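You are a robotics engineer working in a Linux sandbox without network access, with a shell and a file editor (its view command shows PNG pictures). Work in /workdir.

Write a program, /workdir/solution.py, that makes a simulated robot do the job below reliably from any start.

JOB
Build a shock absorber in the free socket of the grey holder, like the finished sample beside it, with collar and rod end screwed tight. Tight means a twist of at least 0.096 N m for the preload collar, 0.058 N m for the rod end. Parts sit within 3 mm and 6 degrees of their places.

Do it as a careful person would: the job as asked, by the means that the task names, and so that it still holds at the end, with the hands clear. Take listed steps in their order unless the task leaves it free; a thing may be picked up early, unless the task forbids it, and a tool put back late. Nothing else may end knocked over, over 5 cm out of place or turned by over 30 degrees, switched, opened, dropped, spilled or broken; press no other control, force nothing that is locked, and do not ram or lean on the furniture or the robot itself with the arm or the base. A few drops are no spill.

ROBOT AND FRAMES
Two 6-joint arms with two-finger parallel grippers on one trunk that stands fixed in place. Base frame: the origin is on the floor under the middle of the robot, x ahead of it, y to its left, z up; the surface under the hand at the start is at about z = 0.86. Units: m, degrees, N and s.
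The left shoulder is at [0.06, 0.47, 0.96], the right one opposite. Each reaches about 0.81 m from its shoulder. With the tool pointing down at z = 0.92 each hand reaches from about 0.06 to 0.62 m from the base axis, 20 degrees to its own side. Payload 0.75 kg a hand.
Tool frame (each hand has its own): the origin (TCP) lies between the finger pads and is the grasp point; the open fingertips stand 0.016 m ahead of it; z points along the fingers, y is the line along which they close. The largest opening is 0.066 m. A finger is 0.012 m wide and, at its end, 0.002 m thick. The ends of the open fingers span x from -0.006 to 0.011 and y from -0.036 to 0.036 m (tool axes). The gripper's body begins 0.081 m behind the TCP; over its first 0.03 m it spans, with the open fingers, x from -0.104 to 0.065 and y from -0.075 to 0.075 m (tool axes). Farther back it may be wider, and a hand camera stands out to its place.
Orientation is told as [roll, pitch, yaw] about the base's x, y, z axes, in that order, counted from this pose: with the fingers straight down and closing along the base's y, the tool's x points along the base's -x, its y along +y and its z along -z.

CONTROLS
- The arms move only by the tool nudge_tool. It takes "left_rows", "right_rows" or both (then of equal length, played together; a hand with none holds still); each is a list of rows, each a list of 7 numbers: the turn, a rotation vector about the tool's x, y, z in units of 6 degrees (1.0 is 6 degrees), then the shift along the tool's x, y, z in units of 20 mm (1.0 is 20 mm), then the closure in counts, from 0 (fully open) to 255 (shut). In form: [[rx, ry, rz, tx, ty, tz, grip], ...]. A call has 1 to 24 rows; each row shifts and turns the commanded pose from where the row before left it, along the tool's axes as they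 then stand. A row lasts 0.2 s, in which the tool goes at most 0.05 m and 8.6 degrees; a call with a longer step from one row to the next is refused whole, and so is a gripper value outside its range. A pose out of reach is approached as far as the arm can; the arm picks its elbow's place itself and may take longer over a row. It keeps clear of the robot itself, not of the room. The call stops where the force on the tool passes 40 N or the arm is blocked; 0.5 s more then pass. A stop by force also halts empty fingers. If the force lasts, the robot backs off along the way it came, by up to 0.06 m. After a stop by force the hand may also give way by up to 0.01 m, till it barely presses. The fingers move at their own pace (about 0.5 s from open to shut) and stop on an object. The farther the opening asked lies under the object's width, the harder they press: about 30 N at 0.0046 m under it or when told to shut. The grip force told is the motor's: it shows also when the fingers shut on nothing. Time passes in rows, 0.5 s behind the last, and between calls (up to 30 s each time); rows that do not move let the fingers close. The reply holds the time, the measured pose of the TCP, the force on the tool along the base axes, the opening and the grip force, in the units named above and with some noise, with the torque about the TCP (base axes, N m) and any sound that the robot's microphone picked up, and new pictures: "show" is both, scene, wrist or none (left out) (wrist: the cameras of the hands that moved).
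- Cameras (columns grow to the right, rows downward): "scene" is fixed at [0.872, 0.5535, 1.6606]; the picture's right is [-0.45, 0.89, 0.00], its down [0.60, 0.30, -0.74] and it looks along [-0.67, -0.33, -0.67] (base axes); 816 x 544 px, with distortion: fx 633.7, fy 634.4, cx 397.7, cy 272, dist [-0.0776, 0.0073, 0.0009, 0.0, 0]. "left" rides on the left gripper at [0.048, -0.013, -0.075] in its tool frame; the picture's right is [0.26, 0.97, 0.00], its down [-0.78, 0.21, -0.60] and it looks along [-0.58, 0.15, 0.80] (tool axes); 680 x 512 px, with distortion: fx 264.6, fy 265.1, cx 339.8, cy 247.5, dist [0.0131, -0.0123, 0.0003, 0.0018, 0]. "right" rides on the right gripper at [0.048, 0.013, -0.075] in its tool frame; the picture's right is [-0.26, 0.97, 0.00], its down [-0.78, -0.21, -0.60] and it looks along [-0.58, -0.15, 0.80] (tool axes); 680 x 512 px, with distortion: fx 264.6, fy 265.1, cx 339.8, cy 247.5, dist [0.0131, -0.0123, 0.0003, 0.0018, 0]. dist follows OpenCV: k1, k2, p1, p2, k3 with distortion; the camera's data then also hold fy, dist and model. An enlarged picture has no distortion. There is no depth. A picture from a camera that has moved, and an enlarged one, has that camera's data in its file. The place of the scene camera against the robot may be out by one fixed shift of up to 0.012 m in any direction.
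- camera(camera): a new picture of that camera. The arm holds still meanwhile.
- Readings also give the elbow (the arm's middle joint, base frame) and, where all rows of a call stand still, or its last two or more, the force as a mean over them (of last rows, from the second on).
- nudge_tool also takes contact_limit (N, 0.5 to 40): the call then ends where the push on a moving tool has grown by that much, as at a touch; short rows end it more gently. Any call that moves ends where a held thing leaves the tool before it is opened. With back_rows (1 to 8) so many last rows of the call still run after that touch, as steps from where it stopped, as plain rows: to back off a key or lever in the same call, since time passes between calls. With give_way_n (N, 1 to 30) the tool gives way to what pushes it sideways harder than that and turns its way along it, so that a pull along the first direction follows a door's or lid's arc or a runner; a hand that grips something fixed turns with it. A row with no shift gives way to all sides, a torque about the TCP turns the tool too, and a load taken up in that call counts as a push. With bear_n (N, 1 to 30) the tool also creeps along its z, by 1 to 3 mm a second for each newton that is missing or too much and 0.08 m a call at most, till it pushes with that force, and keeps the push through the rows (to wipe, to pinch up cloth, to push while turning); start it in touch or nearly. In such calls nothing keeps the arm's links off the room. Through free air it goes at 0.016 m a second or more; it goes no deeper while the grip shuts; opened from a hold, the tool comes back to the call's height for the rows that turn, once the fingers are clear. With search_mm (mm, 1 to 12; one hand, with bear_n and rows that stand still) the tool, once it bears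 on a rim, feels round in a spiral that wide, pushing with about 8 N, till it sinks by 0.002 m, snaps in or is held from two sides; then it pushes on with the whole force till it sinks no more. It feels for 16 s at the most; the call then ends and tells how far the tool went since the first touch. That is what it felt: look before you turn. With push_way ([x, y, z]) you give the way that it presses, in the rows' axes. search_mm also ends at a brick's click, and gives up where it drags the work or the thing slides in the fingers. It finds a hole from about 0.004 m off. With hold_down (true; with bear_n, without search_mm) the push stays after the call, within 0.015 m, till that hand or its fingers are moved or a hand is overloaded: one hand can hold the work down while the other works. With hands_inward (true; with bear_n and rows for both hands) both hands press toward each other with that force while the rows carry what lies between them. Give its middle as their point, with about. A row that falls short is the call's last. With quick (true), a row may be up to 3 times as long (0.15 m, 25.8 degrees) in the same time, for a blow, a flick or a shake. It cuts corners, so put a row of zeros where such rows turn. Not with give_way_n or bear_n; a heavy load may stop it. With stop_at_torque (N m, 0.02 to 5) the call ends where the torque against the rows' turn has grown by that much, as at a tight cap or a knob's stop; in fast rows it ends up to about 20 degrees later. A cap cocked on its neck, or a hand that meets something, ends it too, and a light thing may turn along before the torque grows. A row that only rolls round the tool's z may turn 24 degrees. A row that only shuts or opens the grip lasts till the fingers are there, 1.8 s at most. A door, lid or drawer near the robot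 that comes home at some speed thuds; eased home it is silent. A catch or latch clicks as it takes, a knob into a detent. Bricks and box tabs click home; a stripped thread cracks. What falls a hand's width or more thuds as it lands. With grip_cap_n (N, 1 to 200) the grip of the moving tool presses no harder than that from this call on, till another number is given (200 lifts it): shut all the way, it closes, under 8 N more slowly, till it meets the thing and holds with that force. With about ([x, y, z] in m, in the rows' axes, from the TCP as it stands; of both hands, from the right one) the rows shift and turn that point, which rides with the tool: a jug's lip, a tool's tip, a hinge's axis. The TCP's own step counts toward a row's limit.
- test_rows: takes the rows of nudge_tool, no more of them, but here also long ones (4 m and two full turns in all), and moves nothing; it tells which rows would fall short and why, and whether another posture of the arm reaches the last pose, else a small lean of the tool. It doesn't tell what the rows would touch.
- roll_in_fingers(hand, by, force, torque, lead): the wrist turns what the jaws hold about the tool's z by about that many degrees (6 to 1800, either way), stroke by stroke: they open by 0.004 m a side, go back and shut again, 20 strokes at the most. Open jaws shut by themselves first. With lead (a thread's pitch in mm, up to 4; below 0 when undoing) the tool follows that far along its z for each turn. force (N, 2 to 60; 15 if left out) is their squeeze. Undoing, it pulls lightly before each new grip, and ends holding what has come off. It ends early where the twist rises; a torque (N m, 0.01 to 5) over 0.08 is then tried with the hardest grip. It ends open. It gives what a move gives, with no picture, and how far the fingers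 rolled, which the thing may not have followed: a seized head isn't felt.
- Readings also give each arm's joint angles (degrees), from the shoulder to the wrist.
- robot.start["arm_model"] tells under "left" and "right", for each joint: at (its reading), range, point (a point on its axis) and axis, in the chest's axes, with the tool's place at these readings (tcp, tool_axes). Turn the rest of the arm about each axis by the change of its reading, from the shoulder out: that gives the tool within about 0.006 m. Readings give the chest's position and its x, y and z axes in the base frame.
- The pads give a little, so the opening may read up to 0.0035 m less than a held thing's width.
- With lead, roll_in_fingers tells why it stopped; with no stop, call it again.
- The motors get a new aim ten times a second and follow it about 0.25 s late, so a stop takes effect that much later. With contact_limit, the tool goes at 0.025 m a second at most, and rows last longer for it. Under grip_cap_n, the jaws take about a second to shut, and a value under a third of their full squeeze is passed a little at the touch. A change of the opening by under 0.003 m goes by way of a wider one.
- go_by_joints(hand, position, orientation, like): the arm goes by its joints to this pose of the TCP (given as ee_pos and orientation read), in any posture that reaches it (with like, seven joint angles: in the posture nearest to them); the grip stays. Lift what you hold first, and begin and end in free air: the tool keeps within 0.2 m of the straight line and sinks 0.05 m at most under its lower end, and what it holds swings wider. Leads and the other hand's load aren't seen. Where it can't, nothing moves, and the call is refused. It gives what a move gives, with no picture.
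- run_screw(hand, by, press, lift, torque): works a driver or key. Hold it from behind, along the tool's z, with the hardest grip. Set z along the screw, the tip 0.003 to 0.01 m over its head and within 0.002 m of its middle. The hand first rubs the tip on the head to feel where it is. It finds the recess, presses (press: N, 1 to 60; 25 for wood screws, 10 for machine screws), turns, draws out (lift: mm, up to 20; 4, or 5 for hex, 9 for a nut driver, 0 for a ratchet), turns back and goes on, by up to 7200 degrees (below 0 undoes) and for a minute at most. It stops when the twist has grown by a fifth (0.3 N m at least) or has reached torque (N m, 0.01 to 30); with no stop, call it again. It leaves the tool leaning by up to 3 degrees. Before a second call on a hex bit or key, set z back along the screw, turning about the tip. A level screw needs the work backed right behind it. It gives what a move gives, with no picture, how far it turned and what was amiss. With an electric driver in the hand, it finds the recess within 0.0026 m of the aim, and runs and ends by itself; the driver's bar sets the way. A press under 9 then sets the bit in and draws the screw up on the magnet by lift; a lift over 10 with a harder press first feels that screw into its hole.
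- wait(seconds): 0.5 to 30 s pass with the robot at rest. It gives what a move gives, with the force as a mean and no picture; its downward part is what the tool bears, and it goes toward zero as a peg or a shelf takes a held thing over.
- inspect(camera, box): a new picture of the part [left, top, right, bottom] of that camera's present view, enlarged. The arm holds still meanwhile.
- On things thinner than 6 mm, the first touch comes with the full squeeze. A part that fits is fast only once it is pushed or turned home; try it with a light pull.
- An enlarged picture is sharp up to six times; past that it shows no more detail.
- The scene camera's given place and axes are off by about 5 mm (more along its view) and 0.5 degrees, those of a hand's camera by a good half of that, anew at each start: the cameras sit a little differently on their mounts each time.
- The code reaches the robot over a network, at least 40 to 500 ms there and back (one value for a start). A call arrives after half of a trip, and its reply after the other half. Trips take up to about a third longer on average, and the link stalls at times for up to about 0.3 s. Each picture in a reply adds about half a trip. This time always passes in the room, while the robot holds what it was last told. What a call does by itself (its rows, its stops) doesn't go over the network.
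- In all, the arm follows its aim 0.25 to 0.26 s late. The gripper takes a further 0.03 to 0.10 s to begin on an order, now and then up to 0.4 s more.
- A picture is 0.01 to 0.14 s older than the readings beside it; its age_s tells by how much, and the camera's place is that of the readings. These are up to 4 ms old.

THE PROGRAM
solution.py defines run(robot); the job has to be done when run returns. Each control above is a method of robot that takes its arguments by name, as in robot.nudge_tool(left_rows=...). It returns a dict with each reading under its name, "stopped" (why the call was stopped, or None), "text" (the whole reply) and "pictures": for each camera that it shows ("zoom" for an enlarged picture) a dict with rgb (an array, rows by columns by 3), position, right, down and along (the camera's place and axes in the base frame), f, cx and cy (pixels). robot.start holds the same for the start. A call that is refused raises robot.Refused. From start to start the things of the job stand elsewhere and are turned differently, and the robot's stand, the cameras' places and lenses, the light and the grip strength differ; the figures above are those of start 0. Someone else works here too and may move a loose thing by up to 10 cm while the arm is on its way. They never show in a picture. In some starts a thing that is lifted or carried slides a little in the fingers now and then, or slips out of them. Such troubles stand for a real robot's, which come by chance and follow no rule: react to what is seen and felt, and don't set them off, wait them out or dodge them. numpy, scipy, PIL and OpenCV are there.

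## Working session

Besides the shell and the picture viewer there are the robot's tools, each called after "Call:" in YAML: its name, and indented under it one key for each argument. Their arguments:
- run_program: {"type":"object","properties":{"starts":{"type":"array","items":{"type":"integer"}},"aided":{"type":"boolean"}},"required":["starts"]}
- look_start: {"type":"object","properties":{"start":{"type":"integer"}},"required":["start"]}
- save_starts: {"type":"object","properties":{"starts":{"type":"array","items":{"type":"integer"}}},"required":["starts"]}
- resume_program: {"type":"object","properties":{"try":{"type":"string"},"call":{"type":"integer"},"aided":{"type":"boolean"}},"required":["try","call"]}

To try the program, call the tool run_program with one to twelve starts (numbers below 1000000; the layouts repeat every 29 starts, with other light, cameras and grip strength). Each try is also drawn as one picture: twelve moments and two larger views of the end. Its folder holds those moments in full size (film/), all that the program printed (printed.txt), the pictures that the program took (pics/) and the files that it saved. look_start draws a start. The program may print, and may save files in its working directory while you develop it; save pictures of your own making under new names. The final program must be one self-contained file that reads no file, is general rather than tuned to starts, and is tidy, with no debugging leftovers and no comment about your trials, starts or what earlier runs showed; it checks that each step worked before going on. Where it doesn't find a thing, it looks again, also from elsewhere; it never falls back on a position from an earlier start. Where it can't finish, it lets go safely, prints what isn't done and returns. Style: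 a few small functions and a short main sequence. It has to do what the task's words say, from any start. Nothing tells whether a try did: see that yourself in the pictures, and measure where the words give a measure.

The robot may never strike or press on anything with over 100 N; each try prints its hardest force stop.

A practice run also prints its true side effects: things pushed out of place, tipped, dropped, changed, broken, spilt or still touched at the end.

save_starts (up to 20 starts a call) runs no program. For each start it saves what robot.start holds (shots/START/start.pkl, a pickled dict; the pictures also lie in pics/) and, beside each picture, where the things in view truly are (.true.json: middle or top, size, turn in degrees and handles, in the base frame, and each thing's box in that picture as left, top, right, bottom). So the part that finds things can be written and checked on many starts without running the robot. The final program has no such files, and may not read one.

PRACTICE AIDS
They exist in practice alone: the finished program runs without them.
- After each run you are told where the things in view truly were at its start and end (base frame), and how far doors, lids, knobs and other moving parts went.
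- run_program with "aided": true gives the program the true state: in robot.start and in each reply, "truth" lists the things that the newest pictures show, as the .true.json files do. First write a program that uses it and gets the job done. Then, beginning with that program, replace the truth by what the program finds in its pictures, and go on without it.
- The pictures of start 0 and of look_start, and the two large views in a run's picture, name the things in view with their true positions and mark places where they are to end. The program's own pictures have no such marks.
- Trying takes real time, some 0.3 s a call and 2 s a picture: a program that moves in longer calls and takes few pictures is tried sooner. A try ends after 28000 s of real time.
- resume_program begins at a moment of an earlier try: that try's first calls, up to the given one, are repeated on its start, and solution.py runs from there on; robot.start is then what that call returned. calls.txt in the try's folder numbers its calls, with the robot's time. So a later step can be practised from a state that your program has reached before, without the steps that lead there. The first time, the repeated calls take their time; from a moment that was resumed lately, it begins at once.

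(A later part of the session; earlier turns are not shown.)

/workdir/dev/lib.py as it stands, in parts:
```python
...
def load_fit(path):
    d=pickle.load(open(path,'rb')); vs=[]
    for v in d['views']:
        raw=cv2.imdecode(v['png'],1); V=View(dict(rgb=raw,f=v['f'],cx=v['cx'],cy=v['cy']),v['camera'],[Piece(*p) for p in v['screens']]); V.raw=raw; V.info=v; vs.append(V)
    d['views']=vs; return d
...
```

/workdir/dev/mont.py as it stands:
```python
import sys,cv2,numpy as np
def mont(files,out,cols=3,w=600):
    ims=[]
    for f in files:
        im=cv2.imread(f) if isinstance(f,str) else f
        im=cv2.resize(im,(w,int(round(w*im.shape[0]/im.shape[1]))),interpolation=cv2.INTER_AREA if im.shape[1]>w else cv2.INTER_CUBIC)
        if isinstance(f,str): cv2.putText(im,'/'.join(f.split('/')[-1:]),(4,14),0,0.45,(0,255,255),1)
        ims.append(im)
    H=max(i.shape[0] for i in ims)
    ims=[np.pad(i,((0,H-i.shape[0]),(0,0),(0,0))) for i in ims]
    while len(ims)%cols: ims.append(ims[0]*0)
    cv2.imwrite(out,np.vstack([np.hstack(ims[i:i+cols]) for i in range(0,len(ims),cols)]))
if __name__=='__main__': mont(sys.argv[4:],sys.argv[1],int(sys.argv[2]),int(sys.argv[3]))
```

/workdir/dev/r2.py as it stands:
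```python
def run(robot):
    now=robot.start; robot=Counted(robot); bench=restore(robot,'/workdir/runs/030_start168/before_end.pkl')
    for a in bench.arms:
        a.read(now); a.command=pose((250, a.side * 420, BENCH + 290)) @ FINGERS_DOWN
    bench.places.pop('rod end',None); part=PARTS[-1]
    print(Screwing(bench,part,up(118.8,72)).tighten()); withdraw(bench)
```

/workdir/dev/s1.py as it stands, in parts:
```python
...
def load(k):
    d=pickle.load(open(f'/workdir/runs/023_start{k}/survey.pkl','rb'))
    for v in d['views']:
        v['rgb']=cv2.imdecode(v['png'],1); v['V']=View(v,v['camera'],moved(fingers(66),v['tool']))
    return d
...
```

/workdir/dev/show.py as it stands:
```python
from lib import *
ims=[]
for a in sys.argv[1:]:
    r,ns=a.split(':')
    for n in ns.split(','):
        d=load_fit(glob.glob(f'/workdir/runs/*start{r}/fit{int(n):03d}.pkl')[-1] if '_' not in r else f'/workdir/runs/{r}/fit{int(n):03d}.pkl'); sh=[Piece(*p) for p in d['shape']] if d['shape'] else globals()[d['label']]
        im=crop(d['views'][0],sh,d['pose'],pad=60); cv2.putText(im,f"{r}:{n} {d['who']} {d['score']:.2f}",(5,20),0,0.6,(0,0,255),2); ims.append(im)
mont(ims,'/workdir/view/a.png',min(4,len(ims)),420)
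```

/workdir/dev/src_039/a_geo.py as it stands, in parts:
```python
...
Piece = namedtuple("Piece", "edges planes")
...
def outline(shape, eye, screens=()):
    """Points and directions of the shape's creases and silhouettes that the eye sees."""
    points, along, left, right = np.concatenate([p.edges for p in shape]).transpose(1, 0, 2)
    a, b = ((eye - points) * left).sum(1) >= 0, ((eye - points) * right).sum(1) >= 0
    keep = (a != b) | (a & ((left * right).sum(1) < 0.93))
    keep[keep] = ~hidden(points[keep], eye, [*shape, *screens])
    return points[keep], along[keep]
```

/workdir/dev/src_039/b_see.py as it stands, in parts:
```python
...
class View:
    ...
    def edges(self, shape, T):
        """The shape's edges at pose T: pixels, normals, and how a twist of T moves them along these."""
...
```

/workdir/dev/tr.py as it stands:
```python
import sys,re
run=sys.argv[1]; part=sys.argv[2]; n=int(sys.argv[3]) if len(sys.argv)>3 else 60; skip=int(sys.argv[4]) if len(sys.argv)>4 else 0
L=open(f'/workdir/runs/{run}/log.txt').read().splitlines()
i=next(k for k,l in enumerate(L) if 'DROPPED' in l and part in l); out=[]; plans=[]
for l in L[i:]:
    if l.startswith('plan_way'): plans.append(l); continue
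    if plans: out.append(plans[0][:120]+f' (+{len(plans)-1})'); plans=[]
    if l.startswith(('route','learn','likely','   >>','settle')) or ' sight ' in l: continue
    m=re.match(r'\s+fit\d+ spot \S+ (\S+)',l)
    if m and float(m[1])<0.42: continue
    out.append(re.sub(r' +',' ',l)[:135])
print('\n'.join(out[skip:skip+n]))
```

```bash
cd /workdir; python3 dev/tr.py 040_start191 spring 400 | grep -v "^sink\|^check held\|^travel" | head -70; echo ======; python3 dev/tr.py 040_start188 spring 400 | grep -v "^sink\|^check held\|^travel" | head -30
```

```text
!! DROPPED shock spring
!! TROUBLE in pick : test drop
 fit133 spot spring@91 0.42 off [-9.6 -3.6 -1.4 1.6 -0.3 0.2] at [-115.1 59.2 -1.4]
 fit138 spot spring@91 0.45 off [-13. -11.9 -6.5 1. 1.5 -1.3] at [-110.8 56.4 -6.5]
 fit141 spot spring@91 0.44 off [ 5.1 2.8 -0.6 0.8 -0.6 0.9] at [-116.6 27.9 -0.6]
 fit144 spot spring@91 0.50 off [13. -1. -3.1 0.5 -0.8 0.8] at [-114.1 55.6 -3.1]
 fit145 spot spring@91 0.50 off [-20.1 -3.5 -3. 0.4 0.3 1. ] at [-115.6 23. -3. ]
 fit159 spot spring@91 0.45 off [-9.6 -3.7 -0.6 2.4 -0.3 0.6] at [-116.1 60.7 -0.6]
 fit161 find_axis BUILD 0.68 off [ 0.6 0.6 0.2 -0.1 0.1 0. ] at [0.6 0.6 0.2]
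 fit162 seated SPRING 0.22 off [-2.2 -1. -0.9 -0.5 -0.7 -1.9] at [-1.2 2.1 42.4]
 fit163 seated SPRING 0.25 off [ 2. 2. -6. -1.2 -0.4 -0.9] at [ 3.5 -0.1 40.4]
!! TROUBLE in seated : the shock spring is not seen in its place
 fit172 spot spring@91 0.43 off [-1.7 1. -1.6 -1.2 -1.4 0.9] at [-116.2 25. -1.6]
 fit173 spot spring@91 0.44 off [-8.2 -3.8 3. 0.9 0.3 -0. ] at [-119.1 62.5 3. ]
 fit176 spot spring@91 0.45 off [ 3.9 2.6 -1. -0.4 -1.4 0.8] at [-116.6 29.1 -1. ]
 fit179 spot spring@91 0.49 off [ 9.6 -1.7 -3.1 0.5 -0.8 0.8] at [-114. 54.9 -3.1]
 fit180 spot spring@91 0.54 off [-20.3 -3.2 -2.1 0.3 0.1 1.1] at [-115.7 23.4 -2.1]
plan_way --- shock spring tilt 91 right lean -36 take -92 put 90 margin 6 score -0 [array([-115.7,   23.4,  -91.9])] (+24)
 fit181 find spring@91 0.31 off [-0.3 -2.9 -0.7 -2.4 -1.1 -0.1] at [-118.6 23.9 -0.7]
 fit182 find spring@91 0.43 off [ -0.3 -5.2 0.3 -13.7 -1.6 -0. ] at [-121. 23.9 0.3]
!! TROUBLE in find : the shock spring is not where it was seen
 fit187 spot spring@91 0.42 off [-6.6 -4. -1.8 2. -0.3 0.3] at [-115.1 59.2 -1.8]
 fit188 spot CUP 0.60 off [ 0.7 -0.6 0.2 -0. -0.1 0.6] at [-109.7 -229.9 0.2]
 fit189 spot ROD_END 0.69 off [ 0.9 3.1 0.4 -0. -0. 5.2] at [ -48. -151.5 0.4]
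 fit191 spot end@91 0.60 off [-11.7 21.6 0.8 -0.5 -0.8 -2.4] at [ 79.1 350.3 0.8]
 fit199 spot spring@91 0.43 off [ 2.6 2.5 -0.6 -0.9 -1.3 1.1] at [-116.9 25.4 -0.6]
 fit200 spot spring@91 0.43 off [-11.3 -7.6 -1.9 -0.4 0.6 0.1] at [-114.9 58.9 -1.9]
 fit203 spot spring@91 0.44 off [ 5.7 2.6 0. 0.9 -0.5 1. ] at [-116.9 27.2 0. ]
 fit206 spot spring@91 0.48 off [12.7 -1.3 -2.1 0.3 -1.8 1.1] at [-114.4 55.6 -2.1]
 fit207 spot spring@91 0.53 off [-20.7 -3.3 -1.8 0. 0.2 1.2] at [-115.9 23.9 -1.8]
plan_way --- shock spring tilt 91 right lean -36 take -92 put 90 margin 6 score -0 [array([-115.9,   23.9,  -91.8])] (+24)
 fit208 find spring@91 0.39 off [ 0.5 -2.5 -1.3 -2. -1.2 -0.2] at [-118.5 23.4 -1.3]
 fit209 find spring@91 0.43 off [ 0.5 -4. -0.2 -10.8 -1.9 0.1] at [-120. 23.5 -0.2]
!! TROUBLE in find : the shock spring is not where it was seen
 fit214 spot spring@91 0.43 off [-9. -4.2 -1.4 1.8 -0.3 0.2] at [-115.1 59.3 -1.4]
 fit215 spot CUP 0.61 off [ 0.7 -0.6 0.3 -0. -0.1 -0.4] at [-109.8 -229.8 0.3]
 fit216 spot ROD_END 0.67 off [ 0.8 3.1 0.5 -0. -0. 5.8] at [ -48.1 -151.4 0.5]
 fit218 spot end@91 0.56 off [-11.7 18.2 0.8 0. -1.1 -2.2] at [ 79.3 350.3 0.8]
 fit221 spot end@99 0.50 off [-11.9 18.3 0.3 0.2 -3.8 1.3] at [ 79.3 350.5 0.3]
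 fit230 spot spring@91 0.45 off [ 4.2 0.3 -0.8 -0.8 -1.4 0.8] at [-116.9 28.9 -0.8]
 fit233 spot spring@91 0.47 off [ 9.5 -2. -3.3 0.6 -0.9 0.9] at [-113.9 54.8 -3.3]
 fit234 spot spring@91 0.51 off [-20.9 -3.3 -1.9 0.2 0.3 1.2] at [-116. 24. -1.9]
 fit242 spot spring@91 0.45 off [-7.3 3.9 0.2 -1.1 0.5 2.2] at [-117.6 25.7 0.2]
 fit243 spot spring@91 0.45 off [-9.3 -4.6 -1.5 3.2 -2.2 1.6] at [-116.8 59.1 -1.5]
 fit248 spot spring@91 0.46 off [-9.6 -3.5 -0.2 2. -0.3 0.8] at [-116.4 60.9 -0.2]
 fit250 find_axis BUILD 0.80 off [-0. 0.1 0.1 -0. 0.5 -0.2] at [-0. 0.1 0.1]
 fit251 seated SPRING 0.27 off [-0.8 -2.2 -1.5 0.5 0.2 6.8] at [-0.4 -2.1 41.9]
 fit252 seated SPRING 0.25 off [ 1.6 4.9 -10.3 -0.8 0.5 -3.2] at [-3.2 3.9 33. ]
!! TROUBLE in seated : the shock spring is not seen in its place
 fit261 spot spring@91 0.43 off [ 0.4 3. -1. -0.4 -1.4 1.1] at [-116.4 25.2 -1. ]
 fit265 spot spring@91 0.46 off [ 5.6 3.1 -0.1 0.9 -0.7 1. ] at [-116.8 27.3 -0.1]
 fit268 spot spring@91 0.51 off [12.6 -0.7 -1.4 0.5 -0.9 0.9] at [-114.8 57.9 -1.4]
 fit269 spot spring@91 0.51 off [-21.4 -3.6 -1.6 0.1 0.3 1.2] at [-116. 24.4 -1.6]
 fit277 spot spring@91 0.44 off [-13.1 2.9 -2.1 -0.3 -1.3 1. ] at [-115.9 31.3 -2.1]
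 fit283 spot spring@91 0.46 off [-9.6 -3.4 0. 1.6 -0.5 0.7] at [-116.5 61. 0. ]
 fit285 find_axis BUILD 0.70 off [ 0.5 0.5 -0. 0.1 -0.1 -0.4] at [ 0.5 0.5 -0. ]
 fit286 seated SPRING 0.20 off [-2.2 -0.7 -0.6 1.6 0.6 0.2] at [ 1.1 -1.8 42.6]
 fit287 seated SPRING 0.20 off [ 0.1 2.3 -14.3 1.2 -0.2 -2.8] at [-1.6 -0.6 28.9]
!! TROUBLE in seated : the shock spring is not seen in its place
 fit291 spot spring@91 0.43 off [-8.3 -6.9 -2.2 2. -0.4 0.1] at [-114.6 59.8 -2.2]
 fit296 spot spring@91 0.43 off [-1.7 0.8 -1.5 -1. -1.4 1. ] at [-115.9 24.8 -1.5]
 fit297 spot spring@91 0.42 off [-11.5 -8. -1.8 -0.2 0.4 0.2] at [-114.6 58.7 -1.8]
 fit300 spot spring@91 0.43 off [ 4.1 2.4 -0.7 -0.5 -1.5 0.7] at [-116.8 28.8 -0.7]
 fit303 spot spring@91 0.50 off [13.1 -1.2 -2.4 0.7 -0.8 0.7] at [-114.4 56.1 -2.4]
 fit304 spot spring@91 0.51 off [-19.9 -3.1 -2.8 0.1 0.4 1.1] at [-115.7 23. -2.8]
 fit312 spot spring@91 0.44 off [-13.1 2.5 -2. -0.9 -1.3 0.9] at [-116. 31.4 -2. ]
 fit313 spot spring@91 0.43 off [-4.1 -3.9 -1.7 -0.7 -0.8 0.4] at [-114.4 66.7 -1.7]
 fit317 spot spring@91 0.42 off [-4.5 2.4 -1.5 -1.3 -0.9 0.5] at [-116.5 25.1 -1.5]
 fit318 spot spring@91 0.45 off [-9.6 -3. 0.2 2. -0.5 0.8] at [-116.9 61. 0.2]
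 fit320 find_axis BUILD 0.74 off [ 0.5 -0.3 -0.2 0.2 0.4 0.8] at [ 0.5 -0.3 -0.2]
======
!! DROPPED shock spring
!! TROUBLE in pick : test drop
 fit114 spot spring@91 0.50 off [-7.9 10.5 -5.2 4.3 -1.2 1.2] at [-102.2 84.5 -5.2]
 fit119 spot spring@91 0.48 off [-4.1 0.3 -2.9 2.9 -0.3 1.5] at [-104.6 79.6 -2.9]
 fit123 spot spring@91 0.48 off [ 7. -0.9 -2. 0.5 -0.6 0.7] at [-127.2 109.3 -2. ]
 fit126 spot spring@91 0.47 off [-1.1 1.8 -3.3 -2. -1.9 0.9] at [-127.7 101.7 -3.3]
 fit130 spot spring@91 0.43 off [-3.9 -2.2 2.3 -2.9 -2.3 2.7] at [-129.3 105.2 2.3]
 fit131 spot spring@91 0.45 off [-10.9 9.1 -4.3 2.3 -1.4 1.3] at [-103.6 83.3 -4.3]
 fit134 spot spring@91 0.50 off [-4.7 -2. -4. -1. -2.4 1.6] at [-128.3 104.4 -4. ]
 fit135 spot spring@91 0.53 off [-5.8 1.7 -4.7 2.5 -0.1 1.4] at [-104.8 77.6 -4.7]
plan_way --- shock spring tilt 91 right lean -36 take -50 put 90 margin -14 score -75 [array([-104.8,   77.6,  -49.6])] (+24)
 fit136 find spring@91 0.51 off [-1.5 1.8 1.1 1.7 -0.1 0.1] at [-104.4 79.9 1.1]
 fit137 find spring@91 0.49 off [-1.6 3.7 0.4 9.3 -0.7 -0.1] at [-103. 81.2 0.4]
 fit138 find spring@91 0.48 off [-0.1 0.8 -1.2 0.7 -0.7 -0.1] at [-103.8 80.6 -0.1]
 fit139 find spring@91 0.46 off [-0.1 2.5 -0.9 9.2 -0.6 -0.1] at [-102.5 81.6 0.3]
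 fit140 check SPRING 0.71 off [ 1.1 0.4 -0.2 -0.4 0.3 1.7] at [-136.8 118.4 50.2]
 fit141 check SPRING 0.76 off [-1. -0.6 0.4 0.2 -0. -0.9] at [-92.2 15.1 45.3]
 fit142 find spring@91 0.39 off [ 2.5 1.7 -0.8 -2.6 0.2 0.6] at [-142. -2.3 -0.8]
 fit143 find spring@91 0.42 off [ 2.5 0.9 -0.6 -6.3 0. 0.6] at [-142.2 -1.5 -0.6]
!! TROUBLE in find : the shock spring is not where it was seen
 fit147 spot spring@91 0.43 off [ 1. -0.2 -6.9 -1.4 -0.2 0.1] at [-103.7 11.3 -6.9]
 fit148 spot spring@91 0.48 off [-4.3 2.2 2.5 1.5 0.5 -0.5] at [-142.6 -1.8 2.5]
 fit149 spot CUP 0.68 off [ 4. 2.1 0.3 0. -0. -0.1] at [ 43.6 174.2 0.3]
 fit150 spot ROD_END 0.73 off [ 2.1 0.6 0.4 -0.1 -0.1 1.6] at [-155.7 -175. 0.4]
 fit162 spot spring@91 0.55 off [-4.4 -0.5 -1.9 -0.3 -1.2 -0.2] at [-105.8 7.3 -1.9]
plan_way --- shock spring tilt 91 left lean -31 take 15 put -90 margin -11 score -47 [array([-105.8,    7.3,   14.8])] (+24)
 fit163 find spring@91 0.39 off [-0.9 1. -0.6 -1.8 0. 0. ] at [-106.9 8.1 -0.6]
 fit164 find spring@91 0.45 off [-0.9 0.3 -0.8 -4.8 0.1 0.1] at [-106.8 7.4 -0.8]
!! TROUBLE in find : the shock spring is not where it was seen
 fit168 spot spring@91 0.46 off [ 0.2 -0.7 -6.1 -1.6 0.4 -0.1] at [-104.4 10.8 -6.1]
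```

```bash
cd /workdir; python3 dev/tr.py 040_start190 spring 400 | grep -v "^sink\|^travel" | head -60
```

```text
!! DROPPED shock spring
!! TROUBLE in pick : test drop
 fit120 spot spring@91 0.48 off [-4.9 -2.2 -1.7 -1.1 -1. -0.3] at [-57.4 48.9 -1.7]
 fit127 spot spring@91 0.43 off [-13.3 -4.6 0.4 0.6 2.4 1.2] at [-59.9 48.1 0.4]
 fit128 spot spring@91 0.43 off [-1.2 1.5 2.3 2.6 -0.8 -0.6] at [-84.9 21. 2.3]
 fit133 spot spring@91 0.44 off [-10.9 1.4 -3.5 1.2 2.8 0.7] at [-82.4 23.4 -3.5]
 fit134 spot spring@91 0.47 off [-8.7 -2.3 -2.2 -2.1 -0.2 -0.4] at [-57.7 48.4 -2.2]
 fit137 spot spring@91 0.44 off [-12.1 -9.3 9.7 3. 2.9 0.5] at [-93.8 28.9 9.7]
 fit141 spot spring@91 0.43 off [-3.3 -0.6 -2.2 -0.2 -0.7 -0.3] at [-57.9 48.2 -2.2]
 fit145 spot spring@91 0.50 off [-9. 2.3 -0.4 -0.1 -1.1 1.4] at [-61.6 47.2 -0.4]
 fit147 find_axis BUILD 0.72 off [ 0.7 0.9 0.1 -0.1 0.1 0.1] at [0.7 0.9 0.1]
 fit148 seated SPRING 0.24 off [-0. 0. -1.8 0.3 0.5 -0. ] at [ 0.8 1. 41.5]
 fit149 seated SPRING 0.20 off [ 2.9 -1.1 -5.5 -2.8 -0.3 4.4] at [ 1.3 -2. 40.8]
!! TROUBLE in seated : the shock spring is not seen in its place
 fit153 spot spring@91 0.45 off [-6.2 -0.9 -2.2 -1.5 -0.9 -0.3] at [-57.1 48.8 -2.2]
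 fit160 spot spring@91 0.42 off [-12.5 -4.2 -0.4 0.1 1.6 0.8] at [-59.5 49. -0.4]
 fit167 spot spring@91 0.50 off [-8.4 -2.6 -2.3 -2.5 -0.4 -0.4] at [-57.4 48.2 -2.3]
 fit178 spot spring@91 0.75 off [-12.3 4.9 0. 0.4 0.8 0.2] at [-65.1 43.5 0. ]
plan_way --- shock spring tilt 91 left lean -31 take 51 put -30 margin -10 score -45 [array([-65.1,  43.5,  51.2])] (+24)
 fit179 find spring@91 0.42 off [ 6. 1.9 2.4 -1. -2.6 0.4] at [-62.2 49.2 2.4]
 fit180 find spring@91 0.44 off [ 6.1 1.5 1.8 -2.8 -2.6 0.4] at [-61.8 48.9 1.8]
!! TROUBLE in find : the shock spring is not where it was seen
 fit184 spot spring@91 0.42 off [-7.1 -0.2 -0.3 -1.1 2.7 -1.1] at [-113.8 70. -0.3]
 fit185 spot spring@91 0.46 off [-3.4 -0.2 -2.5 -0.8 -0.7 0.5] at [-79. 57.8 -2.5]
 fit186 spot CUP 0.67 off [ 1.4 0.3 0.1 0. -0. 0.1] at [-58. 156.8 0.1]
 fit187 spot ROD_END 0.80 off [-1.2 -5.4 0.4 0.1 0.1 -6. ] at [-135.8 -243.6 0.4]
 fit190 spot end@91 0.45 off [-8.8 28.1 1.7 0. -1. 1.6] at [ 81.6 353.4 1.7]
 fit200 spot spring@91 0.56 off [-11.1 5.1 -1.5 0.4 -0.7 0.5] at [-82.4 60.2 -1.5]
plan_way --- shock spring tilt 91 right lean -36 take -20 put -30 margin -12 score -51 [array([-82.4,  60.2, -20.5])] (+24)
 fit201 find spring@91 0.47 off [ 2.4 -0.8 1.4 2.7 -1.3 -0.3] at [-80.4 58.6 1.4]
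 fit202 find spring@91 0.61 off [ 2.4 2. 1.4 14.7 -1.4 -0.2] at [-79.5 61.3 1.4]
 fit203 find spring@91 0.56 off [ 0.2 0.7 -0.1 3.2 -0.3 0.1] at [-79.1 61.9 1.5]
!! TROUBLE in send : stopped in row 4 (right hand): the held thing left the tool; the commanded pose is now the measured one
 fit208 spot spring@91 0.43 off [-3. -1. -1.5 -0.1 -0.6 -2.4] at [-81.7 57. -1.5]
 fit228 spot spring@91 0.44 off [-7.8 2.4 -3. -1.1 0.8 -1.4] at [-115.2 69.9 -3. ]
 fit232 spot spring@91 0.50 off [-4.1 0.8 -1.3 0.3 -1. -1.2] at [-82.1 56.4 -1.3]
 fit236 find_axis BUILD 0.73 off [ 0.8 0. -0.6 -0.2 -0.1 0.2] at [ 0.8 0. -0.6]
 fit237 seated SPRING 0.19 off [ 2.2 0.7 -1.3 0.1 0.9 -1.6] at [ 0.2 -2.1 41.3]
 fit238 seated SPRING 0.17 off [ -0.8 1.4 -12. -1. -0.1 1.3] at [-0.1 -1.2 30.6]
!! TROUBLE in seated : the shock spring is not seen in its place
 fit243 spot spring@91 0.46 off [-6.5 -2.6 1.1 0.2 1.8 0.9] at [-85.5 56.6 1.1]
 fit251 spot spring@91 0.44 off [-11. 10.2 -3.8 1. 1.9 0.7] at [-83. 62.2 -3.8]
 fit267 spot spring@91 0.49 off [-3.7 0.8 -1.7 -0.2 -1.1 -1.5] at [-81.8 56.3 -1.7]
 fit271 find_axis BUILD 0.72 off [ 0.6 0.5 -0.1 0. -0.1 0.3] at [ 0.6 0.5 -0.1]
 fit272 seated SPRING 0.14 off [-2.4 -0.5 -0. 1.4 0.6 3.1] at [ 1.1 -1.9 43.1]
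 fit273 seated SPRING 0.15 off [ 8.3 -0.5 -6.3 -0.6 -0.2 -0.9] at [-6.9 -3.3 36.8]
!! TROUBLE in seated : the shock spring is not seen in its place
 fit278 spot spring@91 0.43 off [-3.2 -0.9 -1.2 -0.1 -1. -1.7] at [-81.7 56.7 -1.2]
 fit307 find_axis BUILD 0.65 off [-0.2 0.1 -0.3 0.2 0.5 -0.2] at [-0.2 0.1 -0.3]
 fit308 seated SPRING 0.17 off [ 2.1 0.9 -1.5 -0.9 -0.3 -1.1] at [-1.2 -1.8 41.5]
 fit309 seated SPRING 0.19 off [ -0.9 2.7 -13.4 1.8 -2. 2.3] at [-2.7 -0.9 29.6]
!! TROUBLE in seated : the shock spring is not seen in its place
 fit314 spot spring@91 0.42 off [-4.3 -1.7 -1.4 -0.2 0.7 0.7] at [-83.2 56.6 -1.4]
 fit334 spot spring@91 0.44 off [-7.2 3. -1.7 -1.5 0.6 -1.5] at [-115.6 70.5 -1.7]
 fit338 spot spring@91 0.48 off [-3.1 -1. -1.7 -0.1 -0.9 -1.9] at [-81.9 56.5 -1.7]
 fit342 find_axis BUILD 0.73 off [ 1. 0.3 -0.1 -0.2 -0.1 -0.4] at [ 1. 0.3 -0.1]
 fit343 seated SPRING 0.21 off [-0.8 -2.2 -1.2 0.5 0. -1.8] at [ 0.6 2.8 41.9]
 fit344 seated SPRING 0.18 off [ -0.5 4.6 -10.9 -0.4 1.1 -0.5] at [-3.2 2.3 32.2]
!! TROUBLE in seated : the shock spring is not seen in its place
 fit349 spot spring@91 0.47 off [-2.6 -0.3 -1.8 0.3 -0.5 -2.2] at [-81.2 57. -1.8]
```

```bash
cd /workdir; grep -n "seated SPRING\|^seated shock spring" runs/040_start191/log.txt | tail -3 | cut -c1-150; for s in 186 187 189; do echo == $s; python3 dev/tr.py 040_start$s "rod end" 400 | grep -v "^sink\|^check held\|^travel" | grep "end@\|plan_way\|TROUBLE\|check\|find ROD\|spot ROD" | head -32; done
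```

```text
863:  fit322 seated SPRING 0.24 off [ -1.1   4.5 -11.4   1.9  -1.3  -1.3] at [-3.8  0.9 31.6]
1031:  fit383 seated SPRING 0.52 off [-0.1  0.2 -1.8  0.1 -0.1 -1. ] at [ 0.2  0.3 41.5]
1032:seated shock spring [-0.1  0.2 41.4  0.1 -0.1 -1. ]
== 186
!! TROUBLE in pick : test drop
 fit162 spot end@91 0.57 off [ 2. 0.7 1.1 -1.1 -2.4 1.4] at [-93.4 -91.7 1.1]
plan_way --- rod end tilt 91 left lean -41 take 22 put -30 margin -12 score -49 [array([-93.4, -91.7,  22.4])] (+24)
 fit166 find end@91 0.48 off [ 1. -0.3 0.5 1.1 -1.6 2.5] at [-92.3 -91.8 0.5]
 fit167 find end@91 0.47 off [ 0.8 -0.4 -0.1 1.9 -2.2 -0.1] at [-92.4 -91.9 -0.1]
!! TROUBLE in find : the rod end is not where it was seen
 fit172 spot end@91 0.52 off [ 2.8 0.7 0.3 -0.9 -2.4 -4.1] at [-92.9 -91.3 0.3]
 fit173 spot end@91 0.53 off [-3.3 37. 2.9 -0.4 -1.5 1.8] at [ 81.8 358.9 2.9]
 fit175 spot end@99 0.44 off [ 2.3 0.6 1.5 -0.8 -7.6 -3.8] at [-93.2 -91.7 1.5]
 fit182 spot end@91 0.45 off [-15.7 20.1 -0.6 0.4 -0.2 2.4] at [ 84.9 353.2 -0.6]
 fit192 spot end@91 0.59 off [ 2.2 0.5 0.4 0.1 -2.3 0.9] at [-93.2 -91. 0.4]
plan_way --- rod end tilt 91 left lean -41 take 22 put -30 margin -12 score -49 [array([-93.2, -91. ,  21.8])] (+24)
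 fit196 find end@91 0.51 off [ 0.9 -1. 0.4 -0.3 -1.4 -3.4] at [-92. -91.6 0.4]
 fit197 find end@91 0.49 off [ 1.2 -0.2 0.6 3.6 -2.1 3.4] at [-92. -90.9 0.6]
 fit198 find end@91 0.49 off [ 0.6 0.2 0.7 -1.2 -2.4 0.6] at [-91.5 -91.2 1.1]
 fit199 find end@91 0.45 off [ 0.4 -0. 0.4 -2.7 -2.5 0.3] at [-91.6 -91.5 0.8]
 fit200 check ROD_END 0.66 off [-0.2 0.1 0.1 0.1 0.6 5.5] at [-101.2 -93.1 39. ]
 fit201 check ROD_END 0.78 off [-0. -0.6 -1.4 1.2 0.6 4.5] at [-132.3 -54.2 41.3]
 fit202 find end@91 0.41 off [-2.1 0.2 0.3 -1. -1.4 -1. ] at [-138.4 -58.6 0.3]
 fit203 find end@91 0.43 off [-1.6 -0.1 -1.3 -7.7 -3.6 -0.8] at [-139. -58.7 -1.3]
!! TROUBLE in find : the rod end is not where it was seen
 fit205 spot ROD_END 0.54 off [ -0.3 -10.9 -0.7 -0. 0.1 0.4] at [-147.9 -68.4 -0.7]
 fit206 spot end@91 0.55 off [ 4.5 -0.8 -0.2 0.5 2.4 -0.7] at [-138.8 -58.6 -0.2]
 fit207 spot end@99 0.55 off [ 5. -0.9 -0.3 0.4 -3.3 -0.9] at [-139.2 -58.8 -0.3]
plan_way --- rod end tilt 99 left lean -39 take -136 put -90 margin 4 score -4 [array([-139.2,  -58.8, -135.8])] (+24)
 fit208 find end@99 0.44 off [ 0. 0.2 -1.1 0.5 -3.9 -2.6] at [-139.1 -59. -1.1]
 fit209 find end@99 0.41 off [-0. -0.2 -1.2 -3.9 -4.7 -1.3] at [-139.3 -58.6 -1.2]
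!! TROUBLE in find : the rod end is not where it was seen
 fit211 spot ROD_END 0.58 off [ -0.4 -10.6 -0.8 0. 0. 0.7] at [-148. -68.3 -0.8]
 fit212 spot end@91 0.56 off [ 4.8 -1. 0.3 0. 2.2 -1.6] at [-139.3 -58.8 0.3]
 fit213 spot end@99 0.57 off [ 4.5 -1.1 -0.3 0.5 -3.1 -0.5] at [-139.2 -58.4 -0.3]
plan_way --- rod end tilt 0 left lean 30 take -65 put -50 margin 20 score 29 [array([-148. ,  -68.3,  -44.3])] (+0)
== 187
!! TROUBLE in pick : test drop
 fit186 spot end@99 0.45 off [-6.6 -1.9 -1.9 1.2 -0.9 0.2] at [ 50.5 -148.3 -1.9]
 fit196 spot end@99 0.56 off [ 1.6 -3.5 -0.2 0.2 0.3 -0.7] at [ 48.4 -148.3 -0.2]
plan_way --- rod end tilt 99 right lean -39 take 164 put -30 margin -14 score -60 [array([  48.4, -148.3,  164.3])] (+24)
 fit197 find end@99 0.41 off [ 0.1 -0.2 0.9 1.3 -2.8 0.6] at [ 48.4 -148. 0.9]
 fit198 find end@99 0.45 off [ 1.5 0.5 2.2 5.2 -5.4 2.4] at [ 46.8 -148. 2.2]
!! TROUBLE in find : the rod end is not where it was seen
 fit204 spot end@91 0.45 off [ 38.6 -23.9 2.4 0.3 -1.9 0.8] at [-92.1 370.1 2.4]
 fit206 spot end@99 0.44 off [-1.8 -0.4 -2.3 0.3 -1.4 0.5] at [ 50.6 -148.9 -2.3]
 fit213 spot end@91 0.53 off [-11.1 -2.1 0.8 -0.8 -0.2 0.6] at [ 47.7 -147.1 0.8]
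 fit214 spot end@99 0.48 off [-11.3 -0.6 0.5 1.3 1.2 0.7] at [ 47.6 -147.4 0.5]
plan_way --- rod end tilt 91 right lean -31 take 160 put -30 margin -8 score -41 [array([  47.7, -147.1,  159.6])] (+24)
 fit217 find end@91 0.49 off [-0.5 2.5 1.3 0.3 0.1 -1.2] at [ 47.3 -149.6 1.3]
 fit218 find end@91 0.50 off [-0.5 2.6 1.6 1.3 -0.3 -1.1] at [ 47.3 -149.7 1.6]
 fit219 find end@91 0.47 off [-0.4 0.2 0.2 0.9 -1.5 0. ] at [ 47.6 -149.9 1.6]
 fit220 find end@91 0.45 off [-0.1 0.3 -0.6 4.2 -2.7 -1.3] at [ 47.3 -149.9 0.8]
!! TROUBLE in check : the rod end is not in the hand
 fit235 spot end@91 0.48 off [-8.1 -3.2 0.7 -0.4 -0.7 -0.3] at [ 48.1 -147.7 0.7]
 fit236 spot end@91 0.50 off [-9.5 4.8 1.4 -0.3 0.4 -0.6] at [ 79.5 343.3 1.4]
 fit238 spot end@99 0.49 off [-9.5 -2.6 -0.6 0.6 0.1 0.5] at [ 49.1 -148.7 -0.6]
 fit245 spot end@91 0.47 off [ 1.2 -0.8 0.2 0.6 1.1 -0.3] at [ 47.7 -148. 0.2]
 fit268 spot end@99 0.49 off [-1.4 -0.7 0.1 1.7 -0.8 -3.5] at [ 48.1 -147.8 0.1]
 fit273 spot ROD_END 0.52 off [-16.2 9.6 -0.1 -0. -0. 4.5] at [ 73.8 349.2 -0.1]
 fit276 spot end@91 0.47 off [-0.9 28. 0.9 0.8 -5.3 0.4] at [ 99.5 344.6 0.9]
plan_way --- rod end tilt 0 left lean 50 take 90 put -55 margin -25 score -90 [array([ 73.8, 349.2, -70.5])] (+2)
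!! TROUBLE in bring : there is no room to take the rod end
 fit287 spot end@99 0.47 off [-0.9 -0.7 -1.4 0.2 -0.6 2.1] at [ 49.5 -148.2 -1.4]
 fit294 spot end@91 0.53 off [ 2. -3.1 -0. -0.1 -0.2 0.8] at [ 48.5 -148.4 -0. ]
 fit296 spot end@99 0.46 off [-11.4 3.8 0.1 -1.9 -6. 2.8] at [ 79.2 342.7 0.1]
plan_way --- rod end tilt 91 right lean -31 take 160 put -30 margin -7 score -45 [array([  48.5, -148.4,  159.8])] (+24)
 fit298 find end@91 0.50 off [ 1.2 1.4 1.7 -1.9 -0.2 -0.4] at [ 47. -149.3 1.7]
 fit299 find end@91 0.49 off [ 1.2 1.1 1.8 -4.8 -0.2 -0.2] at [ 47.1 -149. 1.8]
== 189
!! TROUBLE in pick : test drop
 fit231 spot ROD_END 0.56 off [-0.2 -0.4 0.9 0. -0.1 -1.7] at [ -9.6 -273.4 0.9]
 fit234 spot end@91 0.42 off [-5.3 31.5 1.7 -0.5 -1.5 -1. ] at [ 79.9 353.5 1.7]
plan_way --- rod end tilt 0 right lean 30 take 40 put 50 margin 16 score 29 [array([  -9.6, -273.4,   58.3])] (+0)
 fit238 find ROD_END 0.67 off [-1.2 -0.3 2. 0.2 0. -2.1] at [ -10. -274.6 2. ]
 fit239 find ROD_END 0.78 off [ 0.9 0. -0.4 0.1 -0.1 0.8] at [ -9.4 -273.8 1.5]
 fit240 check ROD_END 0.83 off [ 0.2 -0.4 0.5 0.3 -0.8 -4.4] at [ -8.2 -273.8 42.4]
 fit241 check ROD_END 0.87 off [ 0.4 -0.4 -0.3 0.1 0. 0.9] at [-40.3 -44.7 146.6]
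 fit243 check ROD_END 0.82 off [-0.4 0.3 -0.6 0.2 0.1 -0. ] at [ 1.1 1.9 137.9]
 fit245 check ROD_END 0.85 off [-0.1 0.1 0.4 0.7 0.5 -0.1] at [ -0. 0.4 122.7]
```

```bash
cd /workdir/dev; python3 show.py 040_start191:383 040_start186:166,202,173,205 040_start187:217,273 040_start188:142
```

```text
(no output)
```

View /workdir/view/a.png

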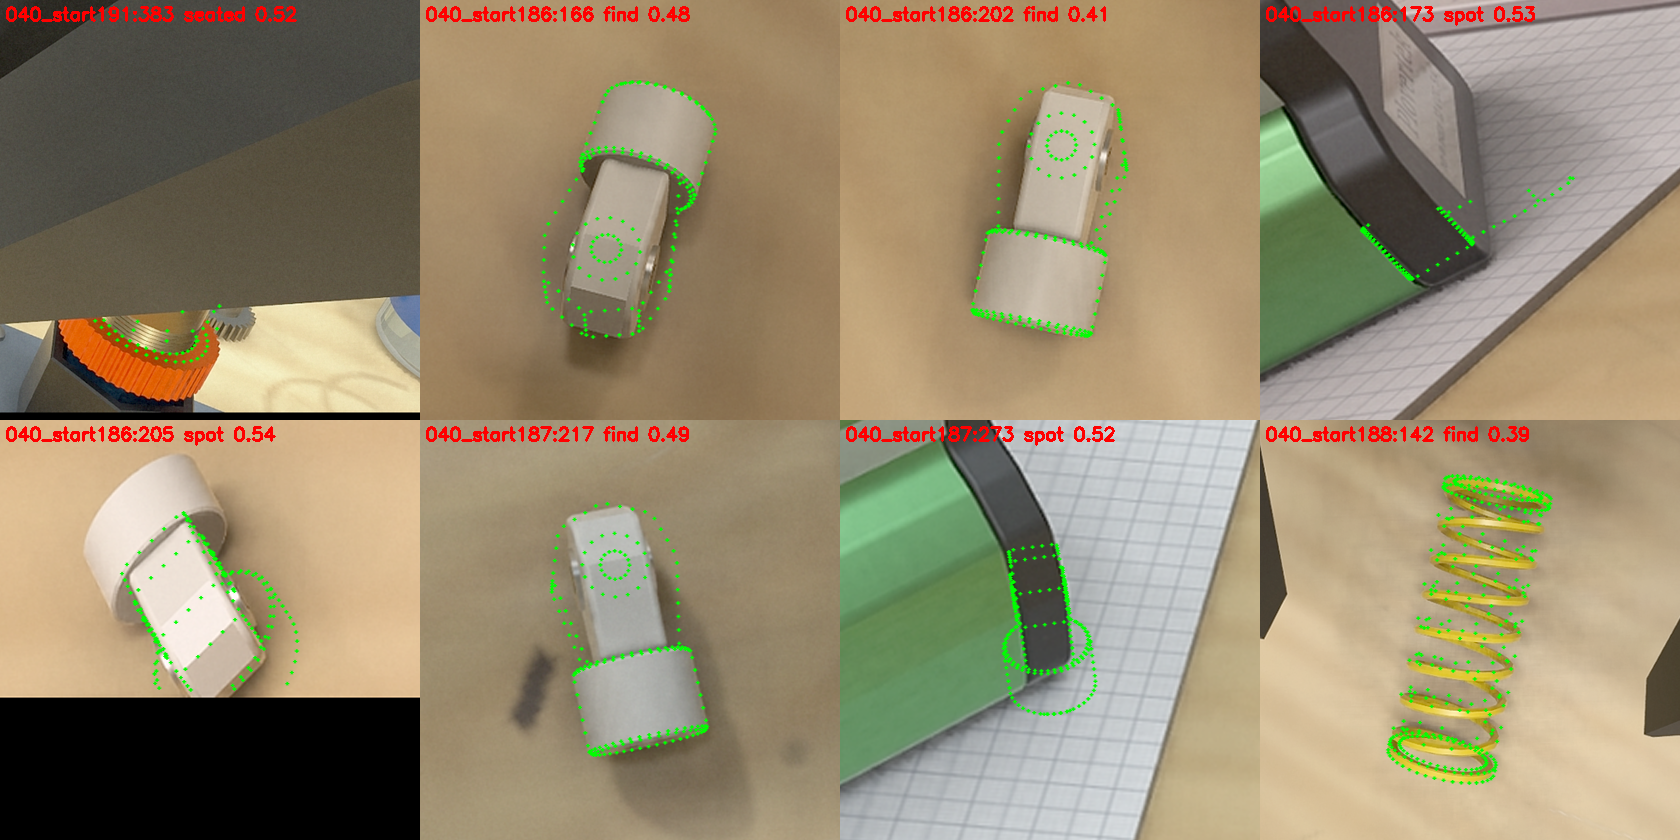

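```bash
cd /workdir/dev; cat > vis.py <<'E'
from lib import *
import collections,re
S=collections.defaultdict(list)
files=[f for r in ('030_start149','030_start164','030_start168','030_start171','030_start173') for f in sorted(glob.glob(f'/workdir/runs/{r}/fit*.pkl'))]+['/workdir/runs/040_start191/fit383.pkl']
for f in files:
    d=pickle.load(open(f,'rb'))
    if d['label']=='FINGERS' or d['score']<0.45: continue
    d=load_fit(f); v=d['views'][0]; sh=[Piece(*p) for p in d['shape']] if d['shape'] else globals()[d['label']]
    n=len(v.edges(sh,d['pose'])[0]); full=len(outline(sh,(inv(d['pose'])@v.camera)[:3,3])[0])
    S[d['who'],d['label']].append((round(n/full,2),n,f[-22:-4]))
for k in sorted(S): print(k,len(S[k]),sorted(S[k])[:3])
E
time python3 vis.py
```

```text
('check', 'BODY') 20 [(0.83, 278, '30_start173/fit056'), (0.83, 280, '30_start149/fit055'), (0.83, 280, '30_start171/fit058')]
('check', 'COLLAR') 22 [(0.66, 109, '30_start149/fit068'), (0.68, 114, '30_start171/fit067'), (0.68, 115, '30_start164/fit065')]
('check', 'CUP') 20 [(0.93, 190, '30_start149/fit124'), (0.93, 195, '30_start168/fit143'), (0.93, 196, '30_start164/fit119')]
('check', 'ROD_END') 20 [(0.69, 129, '30_start171/fit132'), (0.7, 133, '30_start173/fit136'), (0.71, 135, '30_start173/fit137')]
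('check', 'SPRING') 27 [(0.74, 271, '30_start173/fit121'), (0.74, 272, '30_start173/fit119'), (0.74, 272, '30_start173/fit120')]
('check', 'STOP') 20 [(0.74, 99, '30_start168/fit119'), (0.75, 100, '30_start168/fit118'), (0.77, 101, '30_start168/fit123')]
('find', 'BODY') 10 [(1.0, 337, '30_start164/fit050'), (1.0, 337, '30_start173/fit050'), (1.0, 339, '30_start149/fit049')]
('find', 'COLLAR') 12 [(1.0, 166, '30_start149/fit062'), (1.0, 166, '30_start168/fit082'), (1.0, 168, '30_start149/fit057')]
('find', 'CUP') 10 [(1.0, 205, '30_start149/fit118'), (1.0, 210, '30_start171/fit121'), (1.0, 212, '30_start149/fit117')]
('find', 'ROD_END') 10 [(1.0, 179, '30_start168/fit146'), (1.0, 180, '30_start173/fit134'), (1.0, 183, '30_start164/fit122')]
('find', 'SPRING') 11 [(1.0, 368, '30_start149/fit106'), (1.0, 368, '30_start149/fit107'), (1.0, 368, '30_start149/fit108')]
('find', 'STOP') 10 [(1.0, 126, '30_start171/fit096'), (1.0, 129, '30_start149/fit096'), (1.0, 129, '30_start168/fit116')]
('find_axis', 'BUILD') 204 [(0.19, 76, '30_start149/fit113'), (0.27, 111, '30_start171/fit111'), (0.33, 134, '30_start164/fit108')]
('find_axis', 'HOLDER') 5 [(0.23, 239, '30_start173/fit055'), (0.25, 255, '30_start149/fit054'), (0.3, 307, '30_start171/fit057')]
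('seated', 'BODY') 5 [(1.0, 322, '30_start168/fit072'), (1.0, 335, '30_start173/fit057'), (1.0, 337, '30_start149/fit056')]
('seated', 'COLLAR') 66 [(0.7, 117, '30_start171/fit082'), (0.71, 120, '30_start168/fit115'), (0.76, 128, '30_start168/fit113')]
('seated', 'CUP') 5 [(0.95, 205, '30_start164/fit121'), (0.96, 199, '30_start149/fit126'), (0.96, 200, '30_start171/fit129')]
('seated', 'ROD_END') 94 [(0.95, 175, '30_start168/fit182'), (0.95, 182, '30_start171/fit174'), (0.95, 183, '30_start171/fit170')]
('seated', 'SPRING') 6 [(0.13, 47, '40_start191/fit383'), (0.8, 293, '30_start168/fit135'), (0.8, 296, '30_start164/fit111')]
('seated', 'STOP') 5 [(0.94, 128, '30_start164/fit100'), (0.94, 128, '30_start168/fit125'), (0.94, 129, '30_start173/fit106')]
('sight', 'HOLDER') 97 [(0.29, 299, '30_start149/fit052'), (0.34, 345, '30_start164/fit053'), (0.35, 357, '30_start171/fit055')]
('survey', 'BODY') 5 [(0.81, 296, '30_start173/fit043'), (0.84, 305, '30_start164/fit043'), (1.0, 364, '30_start168/fit058')]
('survey', 'COLLAR') 6 [(0.76, 129, '30_start168/fit076'), (1.0, 170, '30_start164/fit044'), (1.0, 170, '30_start168/fit059')]
('survey', 'CUP') 7 [(0.88, 202, '30_start168/fit062'), (0.97, 225, '30_start168/fit079'), (1.0, 226, '30_start164/fit047')]
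('survey', 'ROD_END') 7 [(1.0, 178, '30_start173/fit048'), (1.0, 184, '30_start168/fit063'), (1.0, 184, '30_start168/fit080')]
('survey', 'SPRING') 6 [(0.69, 257, '30_start168/fit061'), (0.74, 273, '30_start168/fit078'), (0.8, 296, '30_start171/fit048')]
('survey', 'STOP') 6 [(0.89, 120, '30_start171/fit047'), (1.0, 136, '30_start164/fit045'), (1.0, 138, '30_start149/fit044')]
real	0m17.794s
user	0m13.268s
sys	0m0.985s
```

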